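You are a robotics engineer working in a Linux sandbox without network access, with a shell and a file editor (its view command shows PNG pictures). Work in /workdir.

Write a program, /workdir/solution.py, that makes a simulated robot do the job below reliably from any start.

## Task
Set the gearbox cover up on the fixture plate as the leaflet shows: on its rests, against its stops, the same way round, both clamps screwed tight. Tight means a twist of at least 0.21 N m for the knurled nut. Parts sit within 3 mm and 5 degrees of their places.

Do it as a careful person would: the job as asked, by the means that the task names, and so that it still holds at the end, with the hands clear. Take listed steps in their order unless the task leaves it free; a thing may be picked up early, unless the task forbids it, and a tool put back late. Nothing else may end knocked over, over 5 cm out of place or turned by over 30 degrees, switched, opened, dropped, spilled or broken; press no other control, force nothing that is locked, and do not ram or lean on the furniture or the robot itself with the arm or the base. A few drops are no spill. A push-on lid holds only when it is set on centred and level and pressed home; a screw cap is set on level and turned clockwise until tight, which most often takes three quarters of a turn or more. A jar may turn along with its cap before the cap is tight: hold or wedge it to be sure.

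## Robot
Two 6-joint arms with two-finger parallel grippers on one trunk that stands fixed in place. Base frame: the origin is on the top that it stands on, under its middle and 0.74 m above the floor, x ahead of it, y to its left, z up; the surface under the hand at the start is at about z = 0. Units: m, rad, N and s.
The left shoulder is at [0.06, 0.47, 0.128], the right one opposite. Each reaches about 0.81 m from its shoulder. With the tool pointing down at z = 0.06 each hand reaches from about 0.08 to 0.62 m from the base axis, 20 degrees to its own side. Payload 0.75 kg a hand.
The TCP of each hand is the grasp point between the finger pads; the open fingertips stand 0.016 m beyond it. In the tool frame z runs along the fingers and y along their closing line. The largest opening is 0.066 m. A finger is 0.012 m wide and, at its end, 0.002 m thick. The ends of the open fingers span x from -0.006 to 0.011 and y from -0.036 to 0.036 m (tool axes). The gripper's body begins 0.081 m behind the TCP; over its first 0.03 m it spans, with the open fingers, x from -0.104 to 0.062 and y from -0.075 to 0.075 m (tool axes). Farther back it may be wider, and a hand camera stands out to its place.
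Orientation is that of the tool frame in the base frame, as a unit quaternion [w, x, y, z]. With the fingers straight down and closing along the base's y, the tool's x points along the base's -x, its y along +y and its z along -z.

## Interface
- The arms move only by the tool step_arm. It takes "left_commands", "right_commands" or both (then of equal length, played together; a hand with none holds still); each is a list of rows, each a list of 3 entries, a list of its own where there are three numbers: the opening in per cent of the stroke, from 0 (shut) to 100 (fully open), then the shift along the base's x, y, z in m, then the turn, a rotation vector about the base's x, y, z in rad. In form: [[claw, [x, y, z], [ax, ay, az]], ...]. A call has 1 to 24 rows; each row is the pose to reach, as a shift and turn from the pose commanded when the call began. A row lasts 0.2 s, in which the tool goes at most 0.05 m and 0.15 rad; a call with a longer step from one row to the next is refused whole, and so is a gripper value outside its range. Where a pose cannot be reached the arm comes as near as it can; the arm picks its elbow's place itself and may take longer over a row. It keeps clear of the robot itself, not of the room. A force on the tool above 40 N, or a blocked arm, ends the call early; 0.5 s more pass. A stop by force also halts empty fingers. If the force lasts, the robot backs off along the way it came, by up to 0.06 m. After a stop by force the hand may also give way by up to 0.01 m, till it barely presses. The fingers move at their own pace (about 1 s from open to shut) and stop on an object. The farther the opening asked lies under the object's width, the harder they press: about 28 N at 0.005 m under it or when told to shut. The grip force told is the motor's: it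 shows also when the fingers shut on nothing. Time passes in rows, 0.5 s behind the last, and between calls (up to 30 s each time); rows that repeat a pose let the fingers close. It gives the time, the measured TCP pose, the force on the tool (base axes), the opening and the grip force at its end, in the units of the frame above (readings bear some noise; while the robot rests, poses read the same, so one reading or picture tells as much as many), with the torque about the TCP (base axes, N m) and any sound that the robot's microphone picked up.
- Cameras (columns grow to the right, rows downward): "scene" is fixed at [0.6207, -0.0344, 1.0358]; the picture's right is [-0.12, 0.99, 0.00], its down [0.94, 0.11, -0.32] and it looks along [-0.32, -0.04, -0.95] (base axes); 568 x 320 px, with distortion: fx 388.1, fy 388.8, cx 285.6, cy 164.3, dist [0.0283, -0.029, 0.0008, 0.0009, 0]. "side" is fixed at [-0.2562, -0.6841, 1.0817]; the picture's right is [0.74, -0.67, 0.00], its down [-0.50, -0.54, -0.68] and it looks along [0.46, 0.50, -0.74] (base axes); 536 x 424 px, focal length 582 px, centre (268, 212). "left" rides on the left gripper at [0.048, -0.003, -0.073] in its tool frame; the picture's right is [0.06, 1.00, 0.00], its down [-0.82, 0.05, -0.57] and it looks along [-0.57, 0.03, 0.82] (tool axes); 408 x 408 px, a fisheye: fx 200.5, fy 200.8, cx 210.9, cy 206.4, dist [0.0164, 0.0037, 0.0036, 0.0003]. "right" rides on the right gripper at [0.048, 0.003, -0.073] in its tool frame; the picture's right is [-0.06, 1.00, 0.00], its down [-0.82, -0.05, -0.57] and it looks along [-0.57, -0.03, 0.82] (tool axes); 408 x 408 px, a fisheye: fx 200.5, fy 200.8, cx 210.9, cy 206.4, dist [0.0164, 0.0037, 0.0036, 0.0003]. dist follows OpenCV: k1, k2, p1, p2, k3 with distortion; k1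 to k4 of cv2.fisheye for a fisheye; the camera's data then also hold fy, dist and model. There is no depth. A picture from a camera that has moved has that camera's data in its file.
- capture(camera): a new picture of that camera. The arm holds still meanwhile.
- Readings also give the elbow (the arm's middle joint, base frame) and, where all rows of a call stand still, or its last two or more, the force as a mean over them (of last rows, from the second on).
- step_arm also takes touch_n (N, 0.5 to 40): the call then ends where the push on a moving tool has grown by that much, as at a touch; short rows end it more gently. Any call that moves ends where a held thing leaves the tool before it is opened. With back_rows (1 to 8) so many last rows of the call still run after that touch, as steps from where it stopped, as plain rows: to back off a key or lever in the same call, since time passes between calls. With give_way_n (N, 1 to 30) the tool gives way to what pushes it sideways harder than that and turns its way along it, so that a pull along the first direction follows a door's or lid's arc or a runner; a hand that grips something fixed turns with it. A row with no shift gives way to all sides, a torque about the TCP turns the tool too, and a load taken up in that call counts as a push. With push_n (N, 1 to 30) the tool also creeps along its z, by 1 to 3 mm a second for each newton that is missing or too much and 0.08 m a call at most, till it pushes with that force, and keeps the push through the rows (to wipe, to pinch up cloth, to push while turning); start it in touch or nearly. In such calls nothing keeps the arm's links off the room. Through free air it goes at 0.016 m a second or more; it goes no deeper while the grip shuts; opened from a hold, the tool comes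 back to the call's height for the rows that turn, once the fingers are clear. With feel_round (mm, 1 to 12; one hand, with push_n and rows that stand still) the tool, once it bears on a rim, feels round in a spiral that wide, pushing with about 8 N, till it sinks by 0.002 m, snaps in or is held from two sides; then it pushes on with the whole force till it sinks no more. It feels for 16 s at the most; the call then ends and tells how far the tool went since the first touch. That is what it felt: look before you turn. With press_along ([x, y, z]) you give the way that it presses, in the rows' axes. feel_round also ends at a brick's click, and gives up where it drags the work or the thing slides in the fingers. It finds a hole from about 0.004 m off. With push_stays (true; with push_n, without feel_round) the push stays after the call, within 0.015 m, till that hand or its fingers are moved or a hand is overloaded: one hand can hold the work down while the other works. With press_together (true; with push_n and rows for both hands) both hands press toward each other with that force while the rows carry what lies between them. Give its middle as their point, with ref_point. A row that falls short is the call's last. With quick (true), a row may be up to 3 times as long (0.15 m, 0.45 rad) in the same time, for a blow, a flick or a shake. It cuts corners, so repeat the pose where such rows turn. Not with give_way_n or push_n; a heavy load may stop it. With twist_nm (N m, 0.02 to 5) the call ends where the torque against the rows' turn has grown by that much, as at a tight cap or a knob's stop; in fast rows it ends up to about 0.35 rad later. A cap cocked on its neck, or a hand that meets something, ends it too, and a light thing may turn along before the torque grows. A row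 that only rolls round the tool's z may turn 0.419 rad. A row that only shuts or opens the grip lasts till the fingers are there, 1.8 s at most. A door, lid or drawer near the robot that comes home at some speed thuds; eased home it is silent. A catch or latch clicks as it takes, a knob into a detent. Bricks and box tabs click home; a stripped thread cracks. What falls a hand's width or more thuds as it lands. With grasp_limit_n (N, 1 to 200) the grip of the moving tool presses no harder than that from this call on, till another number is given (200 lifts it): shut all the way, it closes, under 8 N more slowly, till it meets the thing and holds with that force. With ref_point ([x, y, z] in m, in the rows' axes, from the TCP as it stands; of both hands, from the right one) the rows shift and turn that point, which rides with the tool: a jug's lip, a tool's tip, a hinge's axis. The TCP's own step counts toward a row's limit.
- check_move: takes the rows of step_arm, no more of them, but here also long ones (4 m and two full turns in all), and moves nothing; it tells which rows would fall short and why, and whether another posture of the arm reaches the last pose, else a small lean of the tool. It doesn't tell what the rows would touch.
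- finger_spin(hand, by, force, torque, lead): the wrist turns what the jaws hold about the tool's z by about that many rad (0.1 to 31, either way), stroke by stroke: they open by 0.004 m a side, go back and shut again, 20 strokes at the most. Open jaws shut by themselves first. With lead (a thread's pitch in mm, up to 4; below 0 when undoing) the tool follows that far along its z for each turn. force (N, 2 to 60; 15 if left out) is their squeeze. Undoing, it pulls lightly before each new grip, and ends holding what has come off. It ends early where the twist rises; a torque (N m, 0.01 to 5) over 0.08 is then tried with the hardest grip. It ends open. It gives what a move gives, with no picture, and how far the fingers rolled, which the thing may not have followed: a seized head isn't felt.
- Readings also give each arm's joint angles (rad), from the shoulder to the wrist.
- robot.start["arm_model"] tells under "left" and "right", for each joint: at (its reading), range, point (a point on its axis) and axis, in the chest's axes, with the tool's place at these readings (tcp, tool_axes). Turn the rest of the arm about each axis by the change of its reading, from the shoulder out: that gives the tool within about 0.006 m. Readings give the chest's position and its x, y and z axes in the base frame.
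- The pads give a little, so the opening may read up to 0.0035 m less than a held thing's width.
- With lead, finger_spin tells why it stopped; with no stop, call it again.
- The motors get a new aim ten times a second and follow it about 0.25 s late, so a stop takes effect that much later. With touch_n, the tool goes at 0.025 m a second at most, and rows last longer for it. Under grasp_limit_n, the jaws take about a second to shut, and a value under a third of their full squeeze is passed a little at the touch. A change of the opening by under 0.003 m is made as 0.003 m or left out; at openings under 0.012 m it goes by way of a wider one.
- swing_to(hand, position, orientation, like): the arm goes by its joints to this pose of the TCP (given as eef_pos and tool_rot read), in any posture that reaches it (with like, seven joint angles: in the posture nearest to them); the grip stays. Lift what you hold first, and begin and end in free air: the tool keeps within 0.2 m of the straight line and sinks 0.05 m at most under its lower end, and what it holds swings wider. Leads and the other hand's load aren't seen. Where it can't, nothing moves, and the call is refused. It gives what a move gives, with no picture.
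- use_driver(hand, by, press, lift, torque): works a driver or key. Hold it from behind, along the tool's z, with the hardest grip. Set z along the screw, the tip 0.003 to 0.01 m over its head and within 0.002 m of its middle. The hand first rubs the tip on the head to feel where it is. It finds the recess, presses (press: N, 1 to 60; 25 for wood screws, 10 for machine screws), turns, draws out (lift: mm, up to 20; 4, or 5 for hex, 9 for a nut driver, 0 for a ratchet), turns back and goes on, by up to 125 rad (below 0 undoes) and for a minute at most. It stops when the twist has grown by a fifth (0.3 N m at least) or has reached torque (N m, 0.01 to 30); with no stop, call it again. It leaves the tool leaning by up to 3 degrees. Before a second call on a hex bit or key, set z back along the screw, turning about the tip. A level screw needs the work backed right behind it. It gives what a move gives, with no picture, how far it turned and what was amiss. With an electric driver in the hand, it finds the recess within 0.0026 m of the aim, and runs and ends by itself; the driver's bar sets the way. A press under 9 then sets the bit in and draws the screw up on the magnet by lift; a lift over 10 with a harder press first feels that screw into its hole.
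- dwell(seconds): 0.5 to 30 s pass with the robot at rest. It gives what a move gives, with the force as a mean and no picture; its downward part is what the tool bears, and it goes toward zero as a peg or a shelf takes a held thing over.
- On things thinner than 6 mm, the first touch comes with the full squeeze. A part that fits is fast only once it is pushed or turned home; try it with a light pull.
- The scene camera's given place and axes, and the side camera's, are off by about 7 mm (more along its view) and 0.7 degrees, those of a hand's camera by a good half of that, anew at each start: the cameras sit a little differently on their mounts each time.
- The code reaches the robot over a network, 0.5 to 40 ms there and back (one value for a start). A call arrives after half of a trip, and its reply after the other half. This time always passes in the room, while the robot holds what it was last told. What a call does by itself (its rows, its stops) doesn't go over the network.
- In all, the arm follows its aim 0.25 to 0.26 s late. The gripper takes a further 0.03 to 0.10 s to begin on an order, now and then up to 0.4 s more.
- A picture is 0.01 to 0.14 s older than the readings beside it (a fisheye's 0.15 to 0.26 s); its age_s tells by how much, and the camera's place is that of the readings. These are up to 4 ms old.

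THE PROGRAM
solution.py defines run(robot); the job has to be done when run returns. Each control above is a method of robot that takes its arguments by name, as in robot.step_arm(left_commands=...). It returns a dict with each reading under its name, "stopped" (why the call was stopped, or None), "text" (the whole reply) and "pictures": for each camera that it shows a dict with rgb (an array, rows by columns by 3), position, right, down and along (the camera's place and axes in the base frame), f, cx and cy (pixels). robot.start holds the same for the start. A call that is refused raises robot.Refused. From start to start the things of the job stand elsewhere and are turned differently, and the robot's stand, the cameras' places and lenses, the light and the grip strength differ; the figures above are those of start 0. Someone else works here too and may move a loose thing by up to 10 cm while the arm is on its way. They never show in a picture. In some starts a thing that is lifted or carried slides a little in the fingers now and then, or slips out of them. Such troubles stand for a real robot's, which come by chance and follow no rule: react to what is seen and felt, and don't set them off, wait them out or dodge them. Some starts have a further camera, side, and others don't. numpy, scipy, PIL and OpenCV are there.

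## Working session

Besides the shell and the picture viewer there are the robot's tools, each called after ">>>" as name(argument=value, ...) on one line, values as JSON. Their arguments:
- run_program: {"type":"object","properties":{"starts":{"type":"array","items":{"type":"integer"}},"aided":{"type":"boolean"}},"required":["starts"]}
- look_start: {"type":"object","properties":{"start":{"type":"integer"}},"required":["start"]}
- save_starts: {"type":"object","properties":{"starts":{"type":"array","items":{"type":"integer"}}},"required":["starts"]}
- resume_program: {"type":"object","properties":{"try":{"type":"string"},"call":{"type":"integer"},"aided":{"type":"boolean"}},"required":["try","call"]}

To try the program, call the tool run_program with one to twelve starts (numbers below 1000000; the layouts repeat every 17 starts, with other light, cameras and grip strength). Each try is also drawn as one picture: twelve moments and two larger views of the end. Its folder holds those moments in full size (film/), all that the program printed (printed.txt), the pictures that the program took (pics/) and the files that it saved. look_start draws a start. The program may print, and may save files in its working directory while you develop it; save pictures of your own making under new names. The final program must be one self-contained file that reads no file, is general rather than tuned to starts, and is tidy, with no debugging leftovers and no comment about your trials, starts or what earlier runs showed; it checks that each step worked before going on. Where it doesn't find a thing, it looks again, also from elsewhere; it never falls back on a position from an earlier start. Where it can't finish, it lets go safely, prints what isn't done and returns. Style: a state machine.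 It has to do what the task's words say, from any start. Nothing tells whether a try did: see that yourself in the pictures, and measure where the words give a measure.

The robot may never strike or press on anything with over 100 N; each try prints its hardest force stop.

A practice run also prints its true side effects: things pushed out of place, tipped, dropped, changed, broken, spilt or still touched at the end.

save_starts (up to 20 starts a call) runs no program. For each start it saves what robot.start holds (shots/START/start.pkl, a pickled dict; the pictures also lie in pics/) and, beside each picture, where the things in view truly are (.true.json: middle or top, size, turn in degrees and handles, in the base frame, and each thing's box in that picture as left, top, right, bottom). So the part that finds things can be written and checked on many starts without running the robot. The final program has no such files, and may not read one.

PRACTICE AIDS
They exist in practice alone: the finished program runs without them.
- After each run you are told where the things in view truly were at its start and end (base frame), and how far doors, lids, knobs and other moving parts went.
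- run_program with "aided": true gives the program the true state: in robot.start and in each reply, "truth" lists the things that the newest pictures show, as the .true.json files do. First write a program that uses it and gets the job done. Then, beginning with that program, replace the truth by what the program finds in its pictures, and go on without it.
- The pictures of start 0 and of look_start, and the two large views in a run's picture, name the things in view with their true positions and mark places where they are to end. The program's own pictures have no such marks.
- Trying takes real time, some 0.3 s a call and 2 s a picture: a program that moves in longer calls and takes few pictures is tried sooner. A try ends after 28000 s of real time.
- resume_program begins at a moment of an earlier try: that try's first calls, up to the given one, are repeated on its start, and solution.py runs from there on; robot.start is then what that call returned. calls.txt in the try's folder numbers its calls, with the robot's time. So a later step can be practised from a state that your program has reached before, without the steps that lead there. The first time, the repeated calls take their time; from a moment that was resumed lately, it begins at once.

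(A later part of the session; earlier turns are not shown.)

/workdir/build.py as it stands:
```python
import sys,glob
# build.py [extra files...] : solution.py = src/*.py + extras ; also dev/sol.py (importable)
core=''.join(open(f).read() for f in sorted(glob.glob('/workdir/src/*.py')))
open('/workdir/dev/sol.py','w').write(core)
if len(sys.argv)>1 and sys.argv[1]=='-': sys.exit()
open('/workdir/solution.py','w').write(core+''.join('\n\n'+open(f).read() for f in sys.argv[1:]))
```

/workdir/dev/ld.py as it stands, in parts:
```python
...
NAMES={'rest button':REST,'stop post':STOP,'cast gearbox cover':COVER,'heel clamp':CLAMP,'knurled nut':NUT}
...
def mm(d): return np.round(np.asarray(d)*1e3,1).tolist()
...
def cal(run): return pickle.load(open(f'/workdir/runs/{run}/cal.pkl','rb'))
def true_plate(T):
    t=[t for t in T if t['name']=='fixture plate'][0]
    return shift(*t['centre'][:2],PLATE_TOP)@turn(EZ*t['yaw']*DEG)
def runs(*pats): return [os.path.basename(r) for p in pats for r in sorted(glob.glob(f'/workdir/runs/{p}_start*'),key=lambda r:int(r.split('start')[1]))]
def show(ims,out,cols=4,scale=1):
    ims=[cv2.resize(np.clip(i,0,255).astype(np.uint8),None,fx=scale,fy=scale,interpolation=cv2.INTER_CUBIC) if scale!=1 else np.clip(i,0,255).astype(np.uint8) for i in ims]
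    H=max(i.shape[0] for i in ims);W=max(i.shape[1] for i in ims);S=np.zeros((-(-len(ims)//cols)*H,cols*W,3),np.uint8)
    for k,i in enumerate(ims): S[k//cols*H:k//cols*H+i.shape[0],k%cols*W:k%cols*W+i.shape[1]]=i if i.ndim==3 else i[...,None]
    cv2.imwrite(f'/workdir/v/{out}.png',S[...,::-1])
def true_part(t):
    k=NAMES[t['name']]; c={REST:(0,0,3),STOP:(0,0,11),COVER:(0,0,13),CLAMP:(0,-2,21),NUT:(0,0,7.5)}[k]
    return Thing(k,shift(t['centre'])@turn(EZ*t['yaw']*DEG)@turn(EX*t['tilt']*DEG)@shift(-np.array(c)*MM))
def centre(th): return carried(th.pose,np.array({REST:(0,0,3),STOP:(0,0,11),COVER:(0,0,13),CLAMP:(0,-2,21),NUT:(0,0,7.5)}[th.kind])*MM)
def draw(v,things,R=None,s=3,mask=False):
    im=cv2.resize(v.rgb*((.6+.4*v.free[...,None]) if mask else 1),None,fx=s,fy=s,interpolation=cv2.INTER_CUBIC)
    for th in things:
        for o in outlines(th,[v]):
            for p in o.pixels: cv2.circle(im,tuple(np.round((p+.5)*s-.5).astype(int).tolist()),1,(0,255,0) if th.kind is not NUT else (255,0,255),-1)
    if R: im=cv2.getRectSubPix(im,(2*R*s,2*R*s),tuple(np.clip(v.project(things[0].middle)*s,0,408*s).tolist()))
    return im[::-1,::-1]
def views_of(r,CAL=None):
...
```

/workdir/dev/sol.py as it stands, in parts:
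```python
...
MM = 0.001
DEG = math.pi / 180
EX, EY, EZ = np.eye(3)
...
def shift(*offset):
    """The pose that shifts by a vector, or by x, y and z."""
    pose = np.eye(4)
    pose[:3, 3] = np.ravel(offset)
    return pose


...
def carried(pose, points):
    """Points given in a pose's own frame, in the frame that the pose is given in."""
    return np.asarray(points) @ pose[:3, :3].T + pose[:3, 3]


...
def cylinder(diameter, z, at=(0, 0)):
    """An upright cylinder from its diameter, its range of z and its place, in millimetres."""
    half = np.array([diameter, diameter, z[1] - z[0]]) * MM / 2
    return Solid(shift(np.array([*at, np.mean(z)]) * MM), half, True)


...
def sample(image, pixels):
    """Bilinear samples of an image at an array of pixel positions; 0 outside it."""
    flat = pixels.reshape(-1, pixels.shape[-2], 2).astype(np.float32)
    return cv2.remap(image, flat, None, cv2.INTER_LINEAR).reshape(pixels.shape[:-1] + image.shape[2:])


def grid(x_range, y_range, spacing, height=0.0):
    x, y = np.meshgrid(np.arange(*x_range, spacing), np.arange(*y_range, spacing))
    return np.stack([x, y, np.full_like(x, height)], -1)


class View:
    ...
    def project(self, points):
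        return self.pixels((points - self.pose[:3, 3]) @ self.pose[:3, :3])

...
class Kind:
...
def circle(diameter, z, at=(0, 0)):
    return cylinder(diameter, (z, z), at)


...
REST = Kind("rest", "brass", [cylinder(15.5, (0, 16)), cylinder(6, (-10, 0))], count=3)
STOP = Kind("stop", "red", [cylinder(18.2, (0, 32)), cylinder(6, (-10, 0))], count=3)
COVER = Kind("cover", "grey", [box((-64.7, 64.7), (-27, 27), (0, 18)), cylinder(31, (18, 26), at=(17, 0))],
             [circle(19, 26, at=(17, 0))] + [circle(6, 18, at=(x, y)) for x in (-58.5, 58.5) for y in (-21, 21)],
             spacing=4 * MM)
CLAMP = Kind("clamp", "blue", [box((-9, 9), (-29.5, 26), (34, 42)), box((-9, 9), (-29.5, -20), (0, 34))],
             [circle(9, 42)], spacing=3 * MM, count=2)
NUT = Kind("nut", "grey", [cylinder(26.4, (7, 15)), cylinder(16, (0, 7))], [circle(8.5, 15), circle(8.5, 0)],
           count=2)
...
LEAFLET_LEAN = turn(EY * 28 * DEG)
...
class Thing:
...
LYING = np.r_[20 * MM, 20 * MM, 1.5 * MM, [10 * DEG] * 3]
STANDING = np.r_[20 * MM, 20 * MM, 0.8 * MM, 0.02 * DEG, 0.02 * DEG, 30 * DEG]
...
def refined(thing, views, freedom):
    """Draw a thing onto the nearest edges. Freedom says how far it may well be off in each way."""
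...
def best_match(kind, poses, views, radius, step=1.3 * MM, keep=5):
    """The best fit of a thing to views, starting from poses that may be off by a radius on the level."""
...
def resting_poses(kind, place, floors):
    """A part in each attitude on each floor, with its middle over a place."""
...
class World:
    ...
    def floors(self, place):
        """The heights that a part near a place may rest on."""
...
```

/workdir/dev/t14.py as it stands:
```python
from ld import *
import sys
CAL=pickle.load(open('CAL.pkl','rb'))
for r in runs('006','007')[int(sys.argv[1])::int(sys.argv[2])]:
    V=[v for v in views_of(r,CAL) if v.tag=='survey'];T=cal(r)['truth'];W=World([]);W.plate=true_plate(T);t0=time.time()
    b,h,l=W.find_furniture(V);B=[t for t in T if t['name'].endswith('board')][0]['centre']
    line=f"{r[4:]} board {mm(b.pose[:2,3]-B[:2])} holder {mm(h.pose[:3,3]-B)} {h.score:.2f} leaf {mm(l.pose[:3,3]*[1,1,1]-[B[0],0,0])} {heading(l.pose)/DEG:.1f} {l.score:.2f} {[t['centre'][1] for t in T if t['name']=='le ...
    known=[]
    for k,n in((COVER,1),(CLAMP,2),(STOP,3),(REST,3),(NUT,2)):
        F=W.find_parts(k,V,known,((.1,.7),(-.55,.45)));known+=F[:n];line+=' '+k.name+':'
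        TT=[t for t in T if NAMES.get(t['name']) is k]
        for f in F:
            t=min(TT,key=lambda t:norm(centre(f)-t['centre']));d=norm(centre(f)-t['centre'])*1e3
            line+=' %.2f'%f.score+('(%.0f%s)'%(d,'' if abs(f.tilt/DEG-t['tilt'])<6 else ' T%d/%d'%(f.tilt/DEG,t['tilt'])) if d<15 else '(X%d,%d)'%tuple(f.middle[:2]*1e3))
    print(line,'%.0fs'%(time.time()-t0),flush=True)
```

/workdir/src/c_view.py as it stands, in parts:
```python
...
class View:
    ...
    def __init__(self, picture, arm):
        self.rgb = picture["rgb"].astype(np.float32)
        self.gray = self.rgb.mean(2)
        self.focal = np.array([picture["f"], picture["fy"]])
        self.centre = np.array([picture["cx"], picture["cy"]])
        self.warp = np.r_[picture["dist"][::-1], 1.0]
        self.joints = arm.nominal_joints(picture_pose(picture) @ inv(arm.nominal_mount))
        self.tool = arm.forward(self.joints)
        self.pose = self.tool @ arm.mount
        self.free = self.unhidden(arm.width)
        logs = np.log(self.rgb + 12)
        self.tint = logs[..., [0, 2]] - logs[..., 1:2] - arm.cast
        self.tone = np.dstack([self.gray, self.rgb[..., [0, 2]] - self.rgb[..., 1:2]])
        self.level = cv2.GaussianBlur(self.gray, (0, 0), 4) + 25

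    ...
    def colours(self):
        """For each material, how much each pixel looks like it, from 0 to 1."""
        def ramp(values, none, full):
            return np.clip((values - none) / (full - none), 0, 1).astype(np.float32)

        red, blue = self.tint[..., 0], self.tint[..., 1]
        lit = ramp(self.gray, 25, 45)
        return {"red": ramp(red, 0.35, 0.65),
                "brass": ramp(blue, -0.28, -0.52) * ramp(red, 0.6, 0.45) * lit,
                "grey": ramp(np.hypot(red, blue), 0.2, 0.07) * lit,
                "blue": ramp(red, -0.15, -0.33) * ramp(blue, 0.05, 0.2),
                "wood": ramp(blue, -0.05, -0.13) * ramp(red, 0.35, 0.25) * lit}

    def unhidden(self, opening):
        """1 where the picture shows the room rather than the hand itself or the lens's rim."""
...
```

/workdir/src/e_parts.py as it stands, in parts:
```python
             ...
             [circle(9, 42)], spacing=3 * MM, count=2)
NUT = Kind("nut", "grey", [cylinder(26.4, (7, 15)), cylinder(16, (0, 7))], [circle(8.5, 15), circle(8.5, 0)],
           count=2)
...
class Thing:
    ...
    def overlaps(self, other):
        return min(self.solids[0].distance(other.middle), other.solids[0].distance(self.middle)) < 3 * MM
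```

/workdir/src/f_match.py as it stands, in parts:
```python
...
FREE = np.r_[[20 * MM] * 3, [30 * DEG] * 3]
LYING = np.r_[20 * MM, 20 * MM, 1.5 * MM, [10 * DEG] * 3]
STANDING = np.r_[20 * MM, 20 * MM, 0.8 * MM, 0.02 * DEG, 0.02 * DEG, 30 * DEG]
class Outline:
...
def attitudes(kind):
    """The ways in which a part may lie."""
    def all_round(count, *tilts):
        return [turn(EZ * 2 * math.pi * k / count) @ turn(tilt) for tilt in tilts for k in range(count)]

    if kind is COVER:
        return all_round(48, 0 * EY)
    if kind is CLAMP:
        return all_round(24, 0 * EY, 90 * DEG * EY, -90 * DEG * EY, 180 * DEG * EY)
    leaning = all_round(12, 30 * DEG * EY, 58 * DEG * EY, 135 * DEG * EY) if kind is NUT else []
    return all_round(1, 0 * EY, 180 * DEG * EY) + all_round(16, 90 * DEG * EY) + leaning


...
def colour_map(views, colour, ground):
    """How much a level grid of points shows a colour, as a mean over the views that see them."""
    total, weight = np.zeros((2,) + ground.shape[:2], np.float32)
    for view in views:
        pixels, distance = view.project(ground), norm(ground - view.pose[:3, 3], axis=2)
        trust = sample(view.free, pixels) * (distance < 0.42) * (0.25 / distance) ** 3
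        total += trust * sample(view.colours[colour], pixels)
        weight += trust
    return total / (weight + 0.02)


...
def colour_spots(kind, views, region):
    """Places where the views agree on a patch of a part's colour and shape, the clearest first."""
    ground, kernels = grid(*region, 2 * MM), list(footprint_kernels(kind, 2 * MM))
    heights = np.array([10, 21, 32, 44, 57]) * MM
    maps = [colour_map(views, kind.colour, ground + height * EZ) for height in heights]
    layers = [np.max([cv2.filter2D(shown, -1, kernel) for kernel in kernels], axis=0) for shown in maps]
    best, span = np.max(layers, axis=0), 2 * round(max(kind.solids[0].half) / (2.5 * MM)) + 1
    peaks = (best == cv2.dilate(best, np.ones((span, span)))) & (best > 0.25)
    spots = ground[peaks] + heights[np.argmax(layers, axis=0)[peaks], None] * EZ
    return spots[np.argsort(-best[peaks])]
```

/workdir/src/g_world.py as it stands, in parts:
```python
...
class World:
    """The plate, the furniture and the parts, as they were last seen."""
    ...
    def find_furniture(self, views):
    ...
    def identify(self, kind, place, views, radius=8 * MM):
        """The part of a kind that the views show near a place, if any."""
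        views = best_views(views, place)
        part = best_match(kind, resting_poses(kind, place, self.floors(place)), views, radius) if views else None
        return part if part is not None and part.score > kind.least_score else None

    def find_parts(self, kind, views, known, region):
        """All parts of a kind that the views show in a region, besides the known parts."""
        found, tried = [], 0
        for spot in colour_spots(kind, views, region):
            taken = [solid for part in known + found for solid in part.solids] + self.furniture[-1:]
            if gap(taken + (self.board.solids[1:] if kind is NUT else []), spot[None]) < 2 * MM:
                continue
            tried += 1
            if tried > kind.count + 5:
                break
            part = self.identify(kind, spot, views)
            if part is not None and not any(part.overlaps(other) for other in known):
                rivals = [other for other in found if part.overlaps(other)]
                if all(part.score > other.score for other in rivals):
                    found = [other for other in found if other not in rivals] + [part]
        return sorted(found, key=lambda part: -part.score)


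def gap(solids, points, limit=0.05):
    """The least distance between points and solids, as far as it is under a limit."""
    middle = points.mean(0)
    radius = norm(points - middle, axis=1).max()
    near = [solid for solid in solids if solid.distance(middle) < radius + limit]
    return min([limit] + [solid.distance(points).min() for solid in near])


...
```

```bash
cd /workdir; python - <<'EOF'
import re
def sub(f,a,b):
    s=open(f).read(); assert a in s,(f,a); open(f,'w').write(s.replace(a,b))
sub('src/c_view.py','''"brass": ramp(blue, -0.28, -0.52) * ramp(red, 0.6, 0.45) * lit,''','''"brass": ramp(blue, -0.28, -0.5) * ramp(blue, -1.1, -0.85) * ramp(np.abs(red - 0.2), 0.35, 0.2) * lit,''')
sub('src/c_view.py','self.free = self.unhidden(arm.width)','self.free = self.unhidden(arm.width + 1.5 * MM)')
sub('src/f_match.py','return total / (weight + 0.02)','return total / (weight + 0.3)')
sub('src/f_match.py','(best > 0.25)','(best > 0.15)')
sub('src/g_world.py','kind.count + 5','kind.count + 9')
EOF
cat > /workdir/ed.py <<'EOF'
def sub(f,a,b,n=1):
    f='/workdir/'+f; s=open(f).read(); assert s.count(a)>=1,(f,a); assert n!=1 or s.count(a)==1,(f,a,s.count(a)); open(f,'w').write(s.replace(a,b))
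EOF
python build.py -; cd dev; cat > t19.py <<'EOF'
from ld import *
import sys
CAL=pickle.load(open('CAL.pkl','rb'));ims=[]
for r in runs('006','007'):
    A=views_of(r,CAL);T=cal(r)['truth'];W=World([]);W.plate=true_plate(T);W.find_furniture([v for v in A if v.tag=='survey'])
    line=r[4:]
    for i,t in enumerate([t for t in T if t['name'] in NAMES]):
        k=NAMES[t['name']];vs=[v for v in A if v.tag==f'close {k.name} {i}']
        if not vs or k in(COVER,CLAMP) or (k is not NUT and not t['tilt']): continue
        f=W.identify(k,true_part(t).middle+[.002,-.002,0],vs)
        line+=f" | {k.name} t{t['tilt']} "+('None' if f is None else '%.2f t%.0f %s'%(f.score,f.tilt/DEG,mm(centre(f)-t['centre'])))
        if f and k is NUT and (t['tilt'] or f.tilt>.1): ims+=[draw(v,[f],R=36,s=3) for v in vs[:3]]
    print(line)
show(ims,'a',9)
EOF
(python t14.py 0 2 > /tmp/a.txt &  python t19.py; wait; cat /tmp/a.txt)
```

```text
start0 | rest t90 0.50 t94 [-0.4, 1.0, -0.1] | nut t0 0.75 t0 [-0.2, 0.7, -0.6] | nut t90 0.42 t90 [0.1, 0.4, 0.8]
start1 | rest t90 0.52 t91 [-1.6, 0.9, -0.8] | nut t0 0.67 t0 [0.1, 0.5, -0.3] | nut t0 0.71 t0 [0.2, 0.8, -0.2]
start2 | rest t90 None | nut t0 0.76 t0 [0.3, 0.1, -0.2] | nut t90 None
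start3 | rest t90 0.54 t92 [-0.1, 0.1, 0.2] | rest t90 0.53 t89 [-0.8, 0.3, -0.3] | stop t90 0.73 t91 [0.3, 0.1, 0.6] | stop t75 None | nut t0 0.77 t0 [0.2, 0.2, -0.3] | nut t90 0.38 t90 [-0.9, 0.8, 0.5]
start4 | rest t90 0.57 t91 [0.3, 0.5, 0.3] | nut t0 0.75 t0 [-0.7, -0.0, -0.3] | nut t0 0.72 t0 [-0.8, 0.1, -0.3]
start5 | stop t90 0.73 t91 [1.1, -0.3, 1.4] | nut t0 0.71 t0 [-2.5, -0.9, -0.1] | nut t0 0.71 t0 [-2.1, 0.4, -0.3]
start6 | rest t90 None | stop t90 0.71 t88 [0.2, 0.0, 0.8] | stop t90 0.70 t89 [0.6, 0.8, 0.6] | nut t0 0.77 t0 [0.1, -0.0, -0.3] | nut t0 0.73 t0 [0.1, 0.3, -0.3]
start7 | nut t0 0.70 t0 [-0.6, 0.4, -0.5] | nut t0 0.70 t0 [-0.3, 0.3, -0.4]
start8 | nut t0 0.74 t0 [0.2, 0.0, -0.3] | nut t53 0.59 t52 [-0.0, -0.1, -0.2]
start9 | rest t90 0.55 t89 [-0.5, -0.5, -0.7] | nut t56 0.44 t54 [0.4, 1.6, -1.6] | nut t0 0.72 t0 [0.5, 0.1, -0.4]
start10 | nut t62 0.45 t56 [-0.7, 0.7, -1.9] | nut t90 0.41 t90 [0.0, 0.4, 0.9]
start11 | rest t180 0.79 t180 [-1.0, 0.3, -0.3] | nut t0 0.75 t0 [0.2, 0.3, -0.3] | nut t0 0.76 t0 [0.2, 0.5, -0.3]
start12 | stop t90 0.67 t86 [-1.0, 0.5, -0.5] | nut t0 0.74 t0 [-0.8, 0.5, -0.4] | nut t0 0.71 t0 [-0.8, 0.6, -0.4]
start0 board [0.1, 0.5] holder [60.1, -229.9, 0.4] 0.45 leaf [176.8, -92.6, 0.0] -0.7 0.36 []
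    cover: 0.73(1) clamp: 0.80(1) 0.72(1) 0.45(X585,126) 0.42(X445,-444) 0.34(X550,145) 0.31(X555,-333) stop: 0.89(1) 0.78(1) 0.71(10) 0.32(X259,296) rest: 0.74(1) 0.73(1) 0.49(1) nut: 0.62(1) 0.53(X258,-513) 0.50(4 T26/90) 0.47(X258,-473) 0.45(X418,-372) 0.35(X447,-372) 23s
start2 board [-0.1, -0.1] holder [60.1, -229.9, 0.1] 0.44 leaf [171.2, -50.1, -0.0] 0.4 0.47 [-0.05]
    cover: 0.79(1) clamp: 0.82(0) 0.79(0) 0.36(X310,282) 0.34(X417,-440) stop: 0.88(1) 0.79(1) 0.67(9) rest: 0.74(0) 0.67(1) 0.45(1) nut: 0.76(3 T24/0) 0.45(4 T28/90) 0.42(X210,-507) 0.42(X210,-467) 0.40(X375,-373) 0.36(X400,-373) 20s
start4 board [0.3, 0.1] holder [59.7, -230.4, 0.1] 0.44 leaf [181.5, -47.3, 0.5] -0.7 0.34 [-0.048]
    cover: 0.72(1) clamp: 0.76(1) 0.74(1) 0.49(X142,-535) 0.40(X494,455) 0.36(X452,-398) 0.32(X263,-491) stop: 0.90(1) 0.79(2) 0.77(1) 0.37(X262,383) 0.31(X262,348) rest: 0.71(1) 0.61(2) 0.38(8 T179/90) nut: 0.72(1) 0.68(1) 0.45(X257,-465) 0.41(X257,-423) 0.39(X424,-332) 0.37(X708,356) 0.36(X356,-169) 0.31(X401,-227) 21s
start6 board [0.5, 0.7] holder [60.1, -229.4, 0.2] 0.40 leaf [174.9, -51.4, 0.2] 0.0 0.35 []
    cover: 0.73(1) clamp: 0.77(1) 0.63(1) 0.38(X440,-439) 0.31(X552,447) 0.30(X480,304) stop: 0.85(1) 0.67(1) 0.67(2) 0.33(X262,296) 0.32(X262,336) rest: 0.67(1) 0.64(2) 0.55(1) nut: 0.72(2) 0.71(1) 0.51(X441,-378) 0.46(X257,-512) 0.42(X258,-473) 0.41(X418,-372) 0.34(X216,21) 21s
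start8 board [0.2, 0.2] holder [60.6, -229.7, 0.2] 0.42 leaf [174.1, -1.0, 0.2] 0.3 0.35 []
    cover: 0.67(0) clamp: 0.75(1) 0.71(1) 0.47(X145,-534) 0.39(X274,-504) 0.38(X448,-398) stop: 0.88(1) 0.88(1) 0.86(1) 0.36(X261,345) 0.31(X261,385) rest: 0.74(1) 0.67(0) 0.55(1) nut: 0.75(3 T25/0) 0.45(3 T28/53) 0.43(X216,75) 0.43(X424,-331) 0.42(X266,-459) 0.42(X258,-421) 22s
start10 board [0.1, 0.6] holder [60.5, -229.5, 0.3] 0.44 leaf [173.9, -34.5, -0.0] 0.4 0.33 [-0.034]
    cover: 0.80(0) clamp: 0.78(1) 0.70(1) 0.38(X624,244) stop: 0.89(1) 0.83(0) 0.73(0) 0.30(X260,337) rest: 0.76(1) 0.70(0) 0.68(1) nut: 0.51(X259,-513) 0.47(X258,-474) 0.45(6 T30/90) 0.41(X418,-372) 0.38(11) 0.36(X450,-373) 21s
start12 board [-0.2, 0.6] holder [59.4, -229.5, 0.3] 0.47 leaf [170.8, -48.5, 0.0] -0.4 0.45 []
    cover: 0.73(1) clamp: 0.79(1) 0.76(1) 0.43(X545,167) 0.42(X443,-444) stop: 0.89(2) 0.80(1) 0.62(1) 0.37(X260,295) rest: 0.68(2) 0.63(1) 0.36(1) nut: 0.75(1) 0.65(1) 0.53(X258,-469) 0.52(X258,-512) 0.46(X423,-380) 0.40(X446,-372) 24s
```

View /workdir/v/a.png

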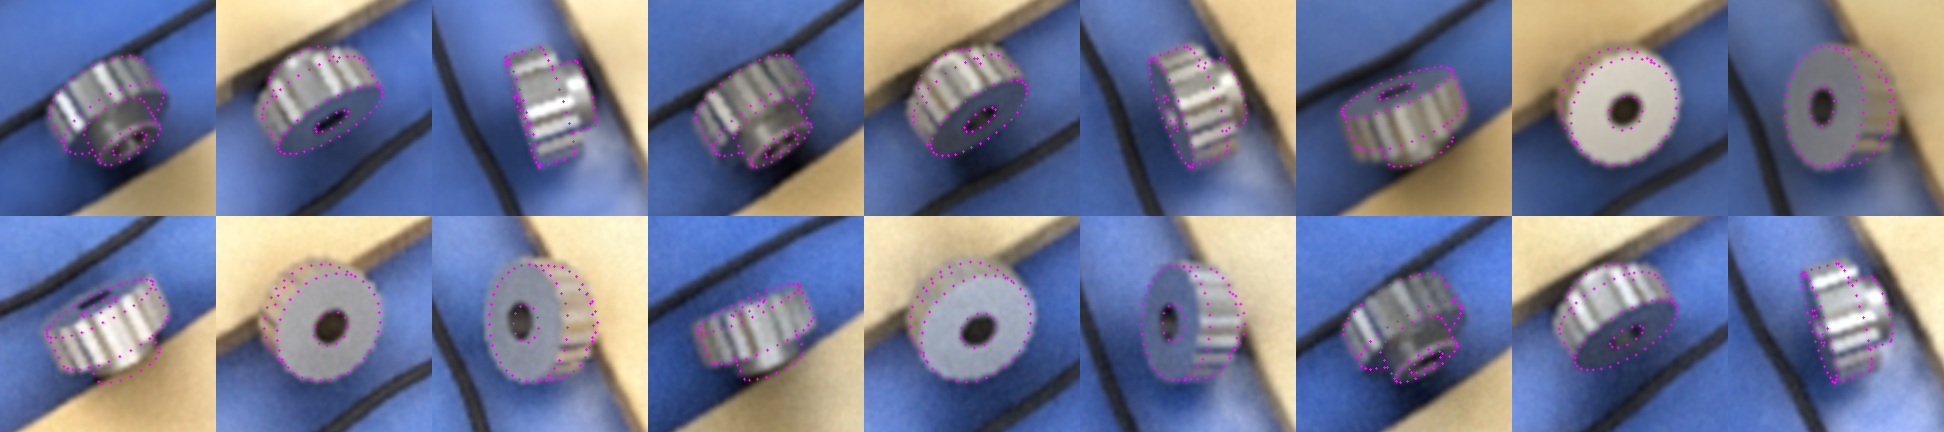

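```bash
cd /workdir/dev; cat > t20.py <<'EOF'
from ld import *
CAL=pickle.load(open('CAL.pkl','rb'));L=[];ims=[]
for r in ['006_start0','007_start2','007_start3','007_start6','007_start8','007_start9','007_start10']:
    A=views_of(r,CAL);T=cal(r)['truth'];W=World([]);W.plate=true_plate(T);W.find_furniture([v for v in A if v.tag=='survey'])
    for i,t in enumerate([t for t in T if t['name'] in NAMES]):
        k=NAMES[t['name']];vs=[v for v in A if v.tag==f'close {k.name} {i}']
        if not vs or k in(COVER,CLAMP) or (k is not NUT and not t['tilt']): continue
        c=np.array(t['centre']);f=best_match(k,resting_poses(k,c,W.floors(c)),vs,.010)
        if k is NUT and f.score>.35: L.append((f,vs))
        if (r,k) in(('007_start2',REST),('007_start6',REST),('007_start2',NUT),('007_start3',STOP)) and t['tilt']:
            print(r,k.name,t['tilt'],'%.2f t%.0f'%(f.score,f.tilt/DEG),mm(centre(f)-c),len(vs));ims+=[draw(v,[f],R=36,s=3) for v in vs[:3]]
show(ims,'a',9)
def mk(p): return Kind("nut","grey",[cylinder(p[0],(p[1],15)),cylinder(p[3],(0,p[1]))],[circle(p[2],15),circle(p[2],0)])
def f(p):
    K=mk(p);s=[refined(Thing(K,th.pose),vs,STANDING if th.tilt<.05 else LYING).score for th,vs in L];return np.mean(s),s
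p=np.array([27,5,8.5,16.])
for it in range(3):
    for j in range(len(p)):
        d=np.eye(len(p))[j];y=[f(p+s*d)[0] for s in(-1,0,1)];c=y[0]+y[2]-2*y[1]
        p=p+d*(np.clip((y[0]-y[2])/(2*c),-1,1) if c<0 else np.sign(y[2]-y[0]))
print(p,np.array(f(p)[1]),np.array([th.score for th,_ in L]))
print(np.array(f([27,5,8.5,16.])[1]))
EOF
python t20.py
```

```text
007_start2 rest 90 0.53 t89 [-1.0, 1.2, 0.0] 3
007_start2 nut 90 0.28 t32 [1.6, -2.0, -2.1] 3
007_start3 stop 90 0.73 t91 [0.3, 0.1, 0.6] 3
007_start3 stop 75 0.40 t89 [0.3, 0.9, -2.6] 3
007_start6 rest 90 0.03 t91 [-7.8, -12.6, -0.0] 3
[27.2   4.75  8.98 13.83] [0.73 0.59 0.77 0.77 0.57 0.75 0.73 0.73 0.74 0.7  0.71 0.7  0.59] [0.75 0.42 0.76 0.77 0.38 0.77 0.73 0.74 0.57 0.45 0.72 0.46 0.4 ]
[0.73 0.57 0.78 0.77 0.56 0.76 0.74 0.73 0.73 0.69 0.71 0.68 0.58]
```

View /workdir/v/a.png

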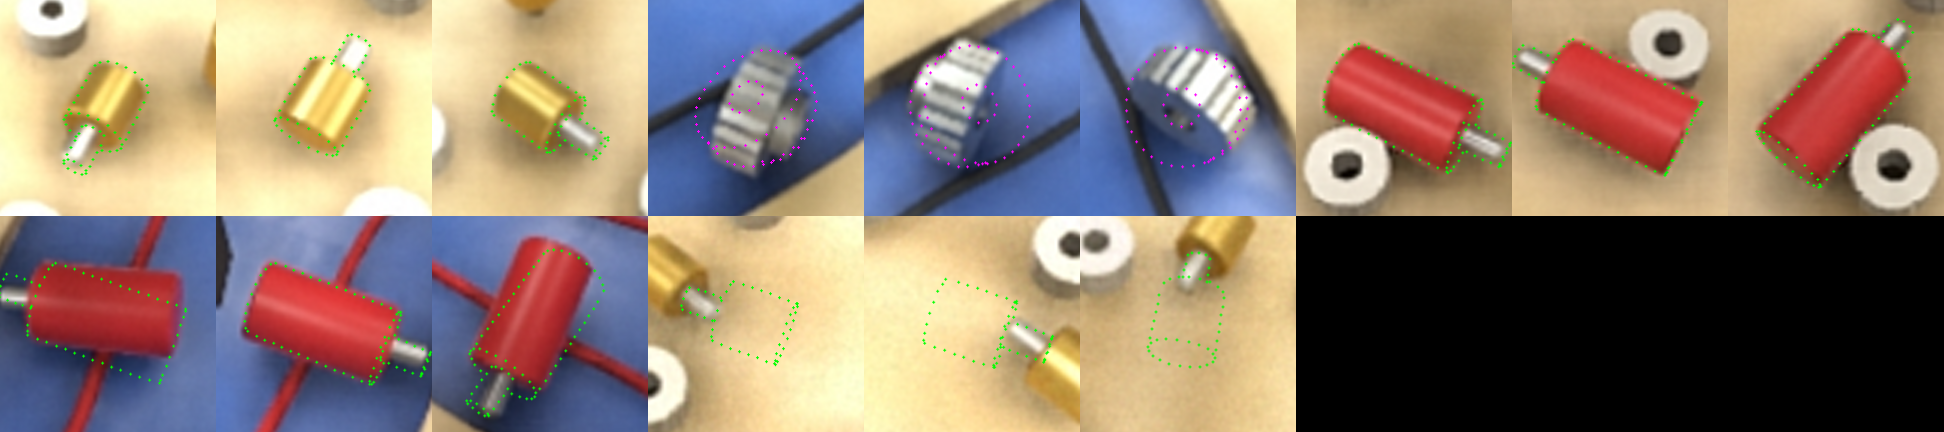

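```bash
cd /workdir; python - <<'EOF'
from ed import sub
sub('src/e_parts.py','[cylinder(26.4, (7, 15)), cylinder(16, (0, 7))], [circle(8.5, 15), circle(8.5, 0)]','[cylinder(27.2, (5, 15)), cylinder(14, (0, 5))], [circle(9, 15), circle(9, 0)]')
sub('src/f_match.py','''    leaning = all_round(12, 30 * DEG * EY, 58 * DEG * EY, 135 * DEG * EY) if kind is NUT else []
    return all_round(1, 0 * EY, 180 * DEG * EY) + all_round(16, 90 * DEG * EY) + leaning''','''    tilts = (36, 58, 90, 130) if kind is NUT else (72, 90, 108)
    return all_round(1, 0 * EY, 180 * DEG * EY) + all_round(16, *np.outer(tilts, DEG * EY))''')
sub('src/f_match.py','LYING = np.r_[20 * MM, 20 * MM, 1.5 * MM,','LYING = np.r_[20 * MM, 20 * MM, 2 * MM,')
sub('src/g_world.py','''            if part is not None and not any(part.overlaps(other) for other in known):''','''            if (part is not None and not any(part.overlaps(other) for other in known)
                    and gap(self.furniture, carried(part.pose, kind.skin)) > -3 * MM):''')
EOF
python build.py -; cd dev; sed -i 's/true_part(t).middle+\[.002,-.002,0\],vs)/np.array(t["centre"]),vs,.009)/' t19.py; (python t14.py 0 2 > /tmp/a.txt &  python t19.py | sed 's/ | nut t0 0\.[67][0-9] t0 [^|]*//g' ; python t14.py 1 4; wait; cat /tmp/a.txt)
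```

```text
start0 | rest t90 0.52 t93 [-0.8, 0.9, -0.1]| nut t90 0.58 t91 [0.1, 0.7, 0.2]
start1 | rest t90 0.52 t91 [-1.5, 0.9, -0.9]| nut t0 0.72 t0 [0.3, 1.0, -0.2]
start2 | rest t90 0.53 t89 [-1.0, 1.1, 0.1]| nut t90 0.54 t90 [0.6, -0.1, 1.0]
start3 | rest t90 0.58 t91 [0.2, 0.5, 0.3] | rest t90 0.51 t87 [-0.3, -0.1, -0.6] | stop t90 0.73 t91 [0.3, 0.1, 0.6] | stop t75 0.76 t74 [-0.8, 0.5, -0.0]| nut t90 0.56 t91 [-0.7, 1.1, 0.2]
start4 | rest t90 0.57 t91 [0.3, 0.4, 0.4]| nut t0 0.72 t0 [-0.7, 0.1, -0.3]
start5 | stop t90 0.74 t90 [1.3, -0.4, 1.5]| nut t0 0.72 t0 [-2.0, 0.3, -0.2]
start6 | rest t90 None | stop t90 0.71 t89 [0.2, 0.0, 0.8] | stop t90 0.68 t89 [0.8, 0.9, 0.3]| nut t0 0.73 t0 [0.1, 0.5, -0.1]
start7| nut t0 0.71 t0 [-0.4, 0.2, -0.5]
start8| nut t53 0.74 t52 [0.4, 0.1, 0.6]
start9 | rest t90 0.58 t91 [-0.1, -0.3, 0.2] | nut t56 0.70 t56 [0.2, 0.6, 1.0]
start10 | nut t62 0.70 t63 [-0.0, 0.4, -0.3] | nut t90 0.58 t91 [-0.1, 0.8, 0.8]
start11 | rest t180 0.79 t180 [-1.0, 0.2, -0.3]| nut t0 0.76 t0 [0.1, 0.7, -0.3]
start12 | stop t90 0.67 t86 [-1.0, 0.5, -0.4]| nut t0 0.75 t0 [-1.0, 0.7, -0.4]
start1 board [-0.1, 0.6] holder [60.5, -229.9, 0.4] 0.40 leaf [171.7, 14.3, 0.1] -0.5 0.37 []
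    cover: 0.72(1) clamp: 0.76(1) 0.74(1) 0.48(X145,-534) 0.36(X459,-396) 0.35(X473,417) 0.31(X487,452) stop: 0.88(2) 0.84(1) 0.83(2) 0.35(X259,342) 0.32(X259,382) rest: 0.59(1) 0.39(2) nut: 0.77(1) 0.73(1) 0.51(X259,-421) 0.50(X259,-463) 24s
start5 board [0.2, 0.3] holder [58.6, -230.4, 0.3] 0.41 leaf [172.4, -1.7, 0.7] -0.2 0.38 []
    cover: 0.66(2) clamp: 0.75(2) 0.74(2) 0.48(X141,-533) 0.37(X455,-399) 0.36(X269,-505) stop: 0.85(2) 0.83(2) 0.64(3 T97/90) 0.36(X264,342) 0.33(X264,382) rest: 0.69(2) 0.65(2) 0.35(X259,429) nut: 0.74(2) 0.72(2) 0.49(X255,-462) 0.49(X255,-421) 0.37(X286,64) 0.32(X220,74) 23s
start9 board [0.1, 0.2] holder [60.6, -229.5, 0.1] 0.43 leaf [173.0, -0.5, 0.1] 0.1 0.41 []
    cover: 0.69(0) clamp: 0.76(1) 0.74(1) 0.48(X152,-529) 0.39(X270,-506) 0.38(X538,-236) 0.36(X443,-400) stop: 0.87(0) 0.84(1) 0.72(1) 0.39(X469,-45) 0.35(X262,374) 0.34(X260,346) rest: 0.72(1) 0.59(3) 0.40(X253,429) 0.39(0) nut: 0.71(1) 0.54(X219,31) 0.50(X259,-422) 0.49(X259,-463) 0.47(1) 0.31(X220,144) 22s
start0 board [0.1, 0.5] holder [60.1, -229.9, 0.4] 0.45 leaf [176.8, -92.6, 0.0] -0.7 0.36 []
    cover: 0.73(1) clamp: 0.80(1) 0.72(1) 0.45(X585,126) 0.34(X550,145) 0.31(X555,-333) stop: 0.89(1) 0.78(1) 0.71(10) 0.33(X259,296) 0.32(X546,182) rest: 0.73(1) 0.50(1) nut: 0.63(4 T35/0) 0.54(X259,-512) 0.54(3 T33/90) 0.49(X258,-472) 0.46(X263,-195) 0.46(X417,-373) 0.30(X416,-202) 26s
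start2 board [-0.1, -0.1] holder [60.1, -229.9, 0.1] 0.44 leaf [171.2, -50.1, -0.0] 0.4 0.47 [-0.05]
    cover: 0.79(1) clamp: 0.82(0) 0.79(0) 0.36(X310,282) 0.34(X417,-440) stop: 0.88(1) 0.79(1) 0.67(9) rest: 0.74(0) 0.67(1) 0.45(1) 0.35(X206,378) nut: 0.75(1) 0.64(X209,-513) 0.46(3 T35/90) 0.45(X210,-467) 0.32(X400,-374) 0.30(X362,-212) 24s
start4 board [0.3, 0.1] holder [59.7, -230.4, 0.1] 0.44 leaf [181.5, -47.3, 0.5] -0.7 0.34 [-0.048]
    cover: 0.72(1) clamp: 0.76(1) 0.74(1) 0.49(X142,-535) 0.40(X494,455) 0.36(X452,-398) 0.32(X263,-491) stop: 0.90(1) 0.79(2) 0.77(1) 0.35(X264,375) 0.33(X261,348) rest: 0.72(1) 0.61(2) 0.38(8 T179/90) 0.35(X256,428) nut: 0.72(1) 0.66(1) 0.52(X257,-422) 0.50(X257,-464) 0.34(X356,-171) 24s
start6 board [0.5, 0.7] holder [60.1, -229.4, 0.2] 0.40 leaf [174.9, -51.4, 0.2] 0.0 0.35 []
    cover: 0.73(1) clamp: 0.63(1) 0.38(X440,-439) 0.31(X552,447) 0.30(X480,304) stop: 0.85(1) 0.67(1) 0.67(2) 0.32(X262,292) rest: 0.67(1) 0.64(2) 0.55(1) nut: 0.73(1) 0.70(1) 0.48(X258,-506) 0.42(X258,-471) 0.39(X219,36) 0.37(X418,-377) 24s
start8 board [0.2, 0.2] holder [60.6, -229.7, 0.2] 0.42 leaf [174.1, -1.0, 0.2] 0.3 0.35 []
    cover: 0.67(0) clamp: 0.75(1) 0.71(1) 0.47(X145,-534) 0.38(X273,-504) 0.38(X448,-398) stop: 0.88(1) 0.88(1) 0.86(1) 0.31(X261,374) 0.31(X261,346) rest: 0.74(1) 0.67(0) 0.55(1) 0.31(X254,427) nut: 0.75(1) 0.53(1) 0.45(X259,-462) 0.45(X259,-422) 0.39(X262,-145) 0.38(X262,66) 24s
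start10 board [0.1, 0.6] holder [60.5, -229.5, 0.3] 0.44 leaf [173.9, -34.5, -0.0] 0.4 0.33 [-0.034]
    cover: 0.80(0) clamp: 0.78(1) 0.70(1) 0.37(X625,244) stop: 0.89(1) 0.83(0) 0.73(0) 0.31(X258,295) 0.30(X260,337) rest: 0.76(1) 0.70(0) 0.68(1) 0.33(X254,417) nut: 0.52(X259,-512) 0.51(5 T31/90) 0.50(X259,-472) 0.46(X271,25) 0.39(12) 0.37(X262,-193) 24s
start12 board [-0.2, 0.6] holder [59.4, -229.5, 0.3] 0.47 leaf [170.8, -48.5, 0.0] -0.4 0.45 []
    cover: 0.73(1) clamp: 0.79(1) 0.76(1) 0.43(X545,167) stop: 0.89(2) 0.80(1) 0.62(1) 0.33(X259,332) 0.31(X258,292) rest: 0.68(2) 0.63(1) 0.36(1) nut: 0.72(1) 0.68(1) 0.53(X258,-512) 0.49(X259,-466) 0.48(X271,25) 0.42(X423,-378) 0.32(X415,25) 27s
```

```bash
cd /workdir/dev; cat > t21.py <<'EOF'
from ld import *
CAL=pickle.load(open('CAL.pkl','rb'));ims=[]
for r in ['006_start0','007_start1','007_start4']:
    V=[v for v in views_of(r,CAL) if v.tag=='survey'];T=cal(r)['truth'];B=[t for t in T if t['name'].endswith('board')][0]['centre']
    g=grid((-.35,.35),(-.03,.32),.002);P=carried(shift(B[0]+.171,0,0)@LEAFLET_LEAN,np.stack([0*g[...,0],-g[...,0],g[::-1,:,1]],-1))
    for v in (V[0],V[1],V[2],V[5],V[6]):
        px=v.project(P);im=sample(v.rgb,px)*sample(v.free,px)[...,None]
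        for y in range(-300,301,100): im[-6:,(350-y)//2]=(255,0,0)
        ims.append(im)
show(ims,'a',5)
EOF
python t21.py
```

```text
(no output)
```

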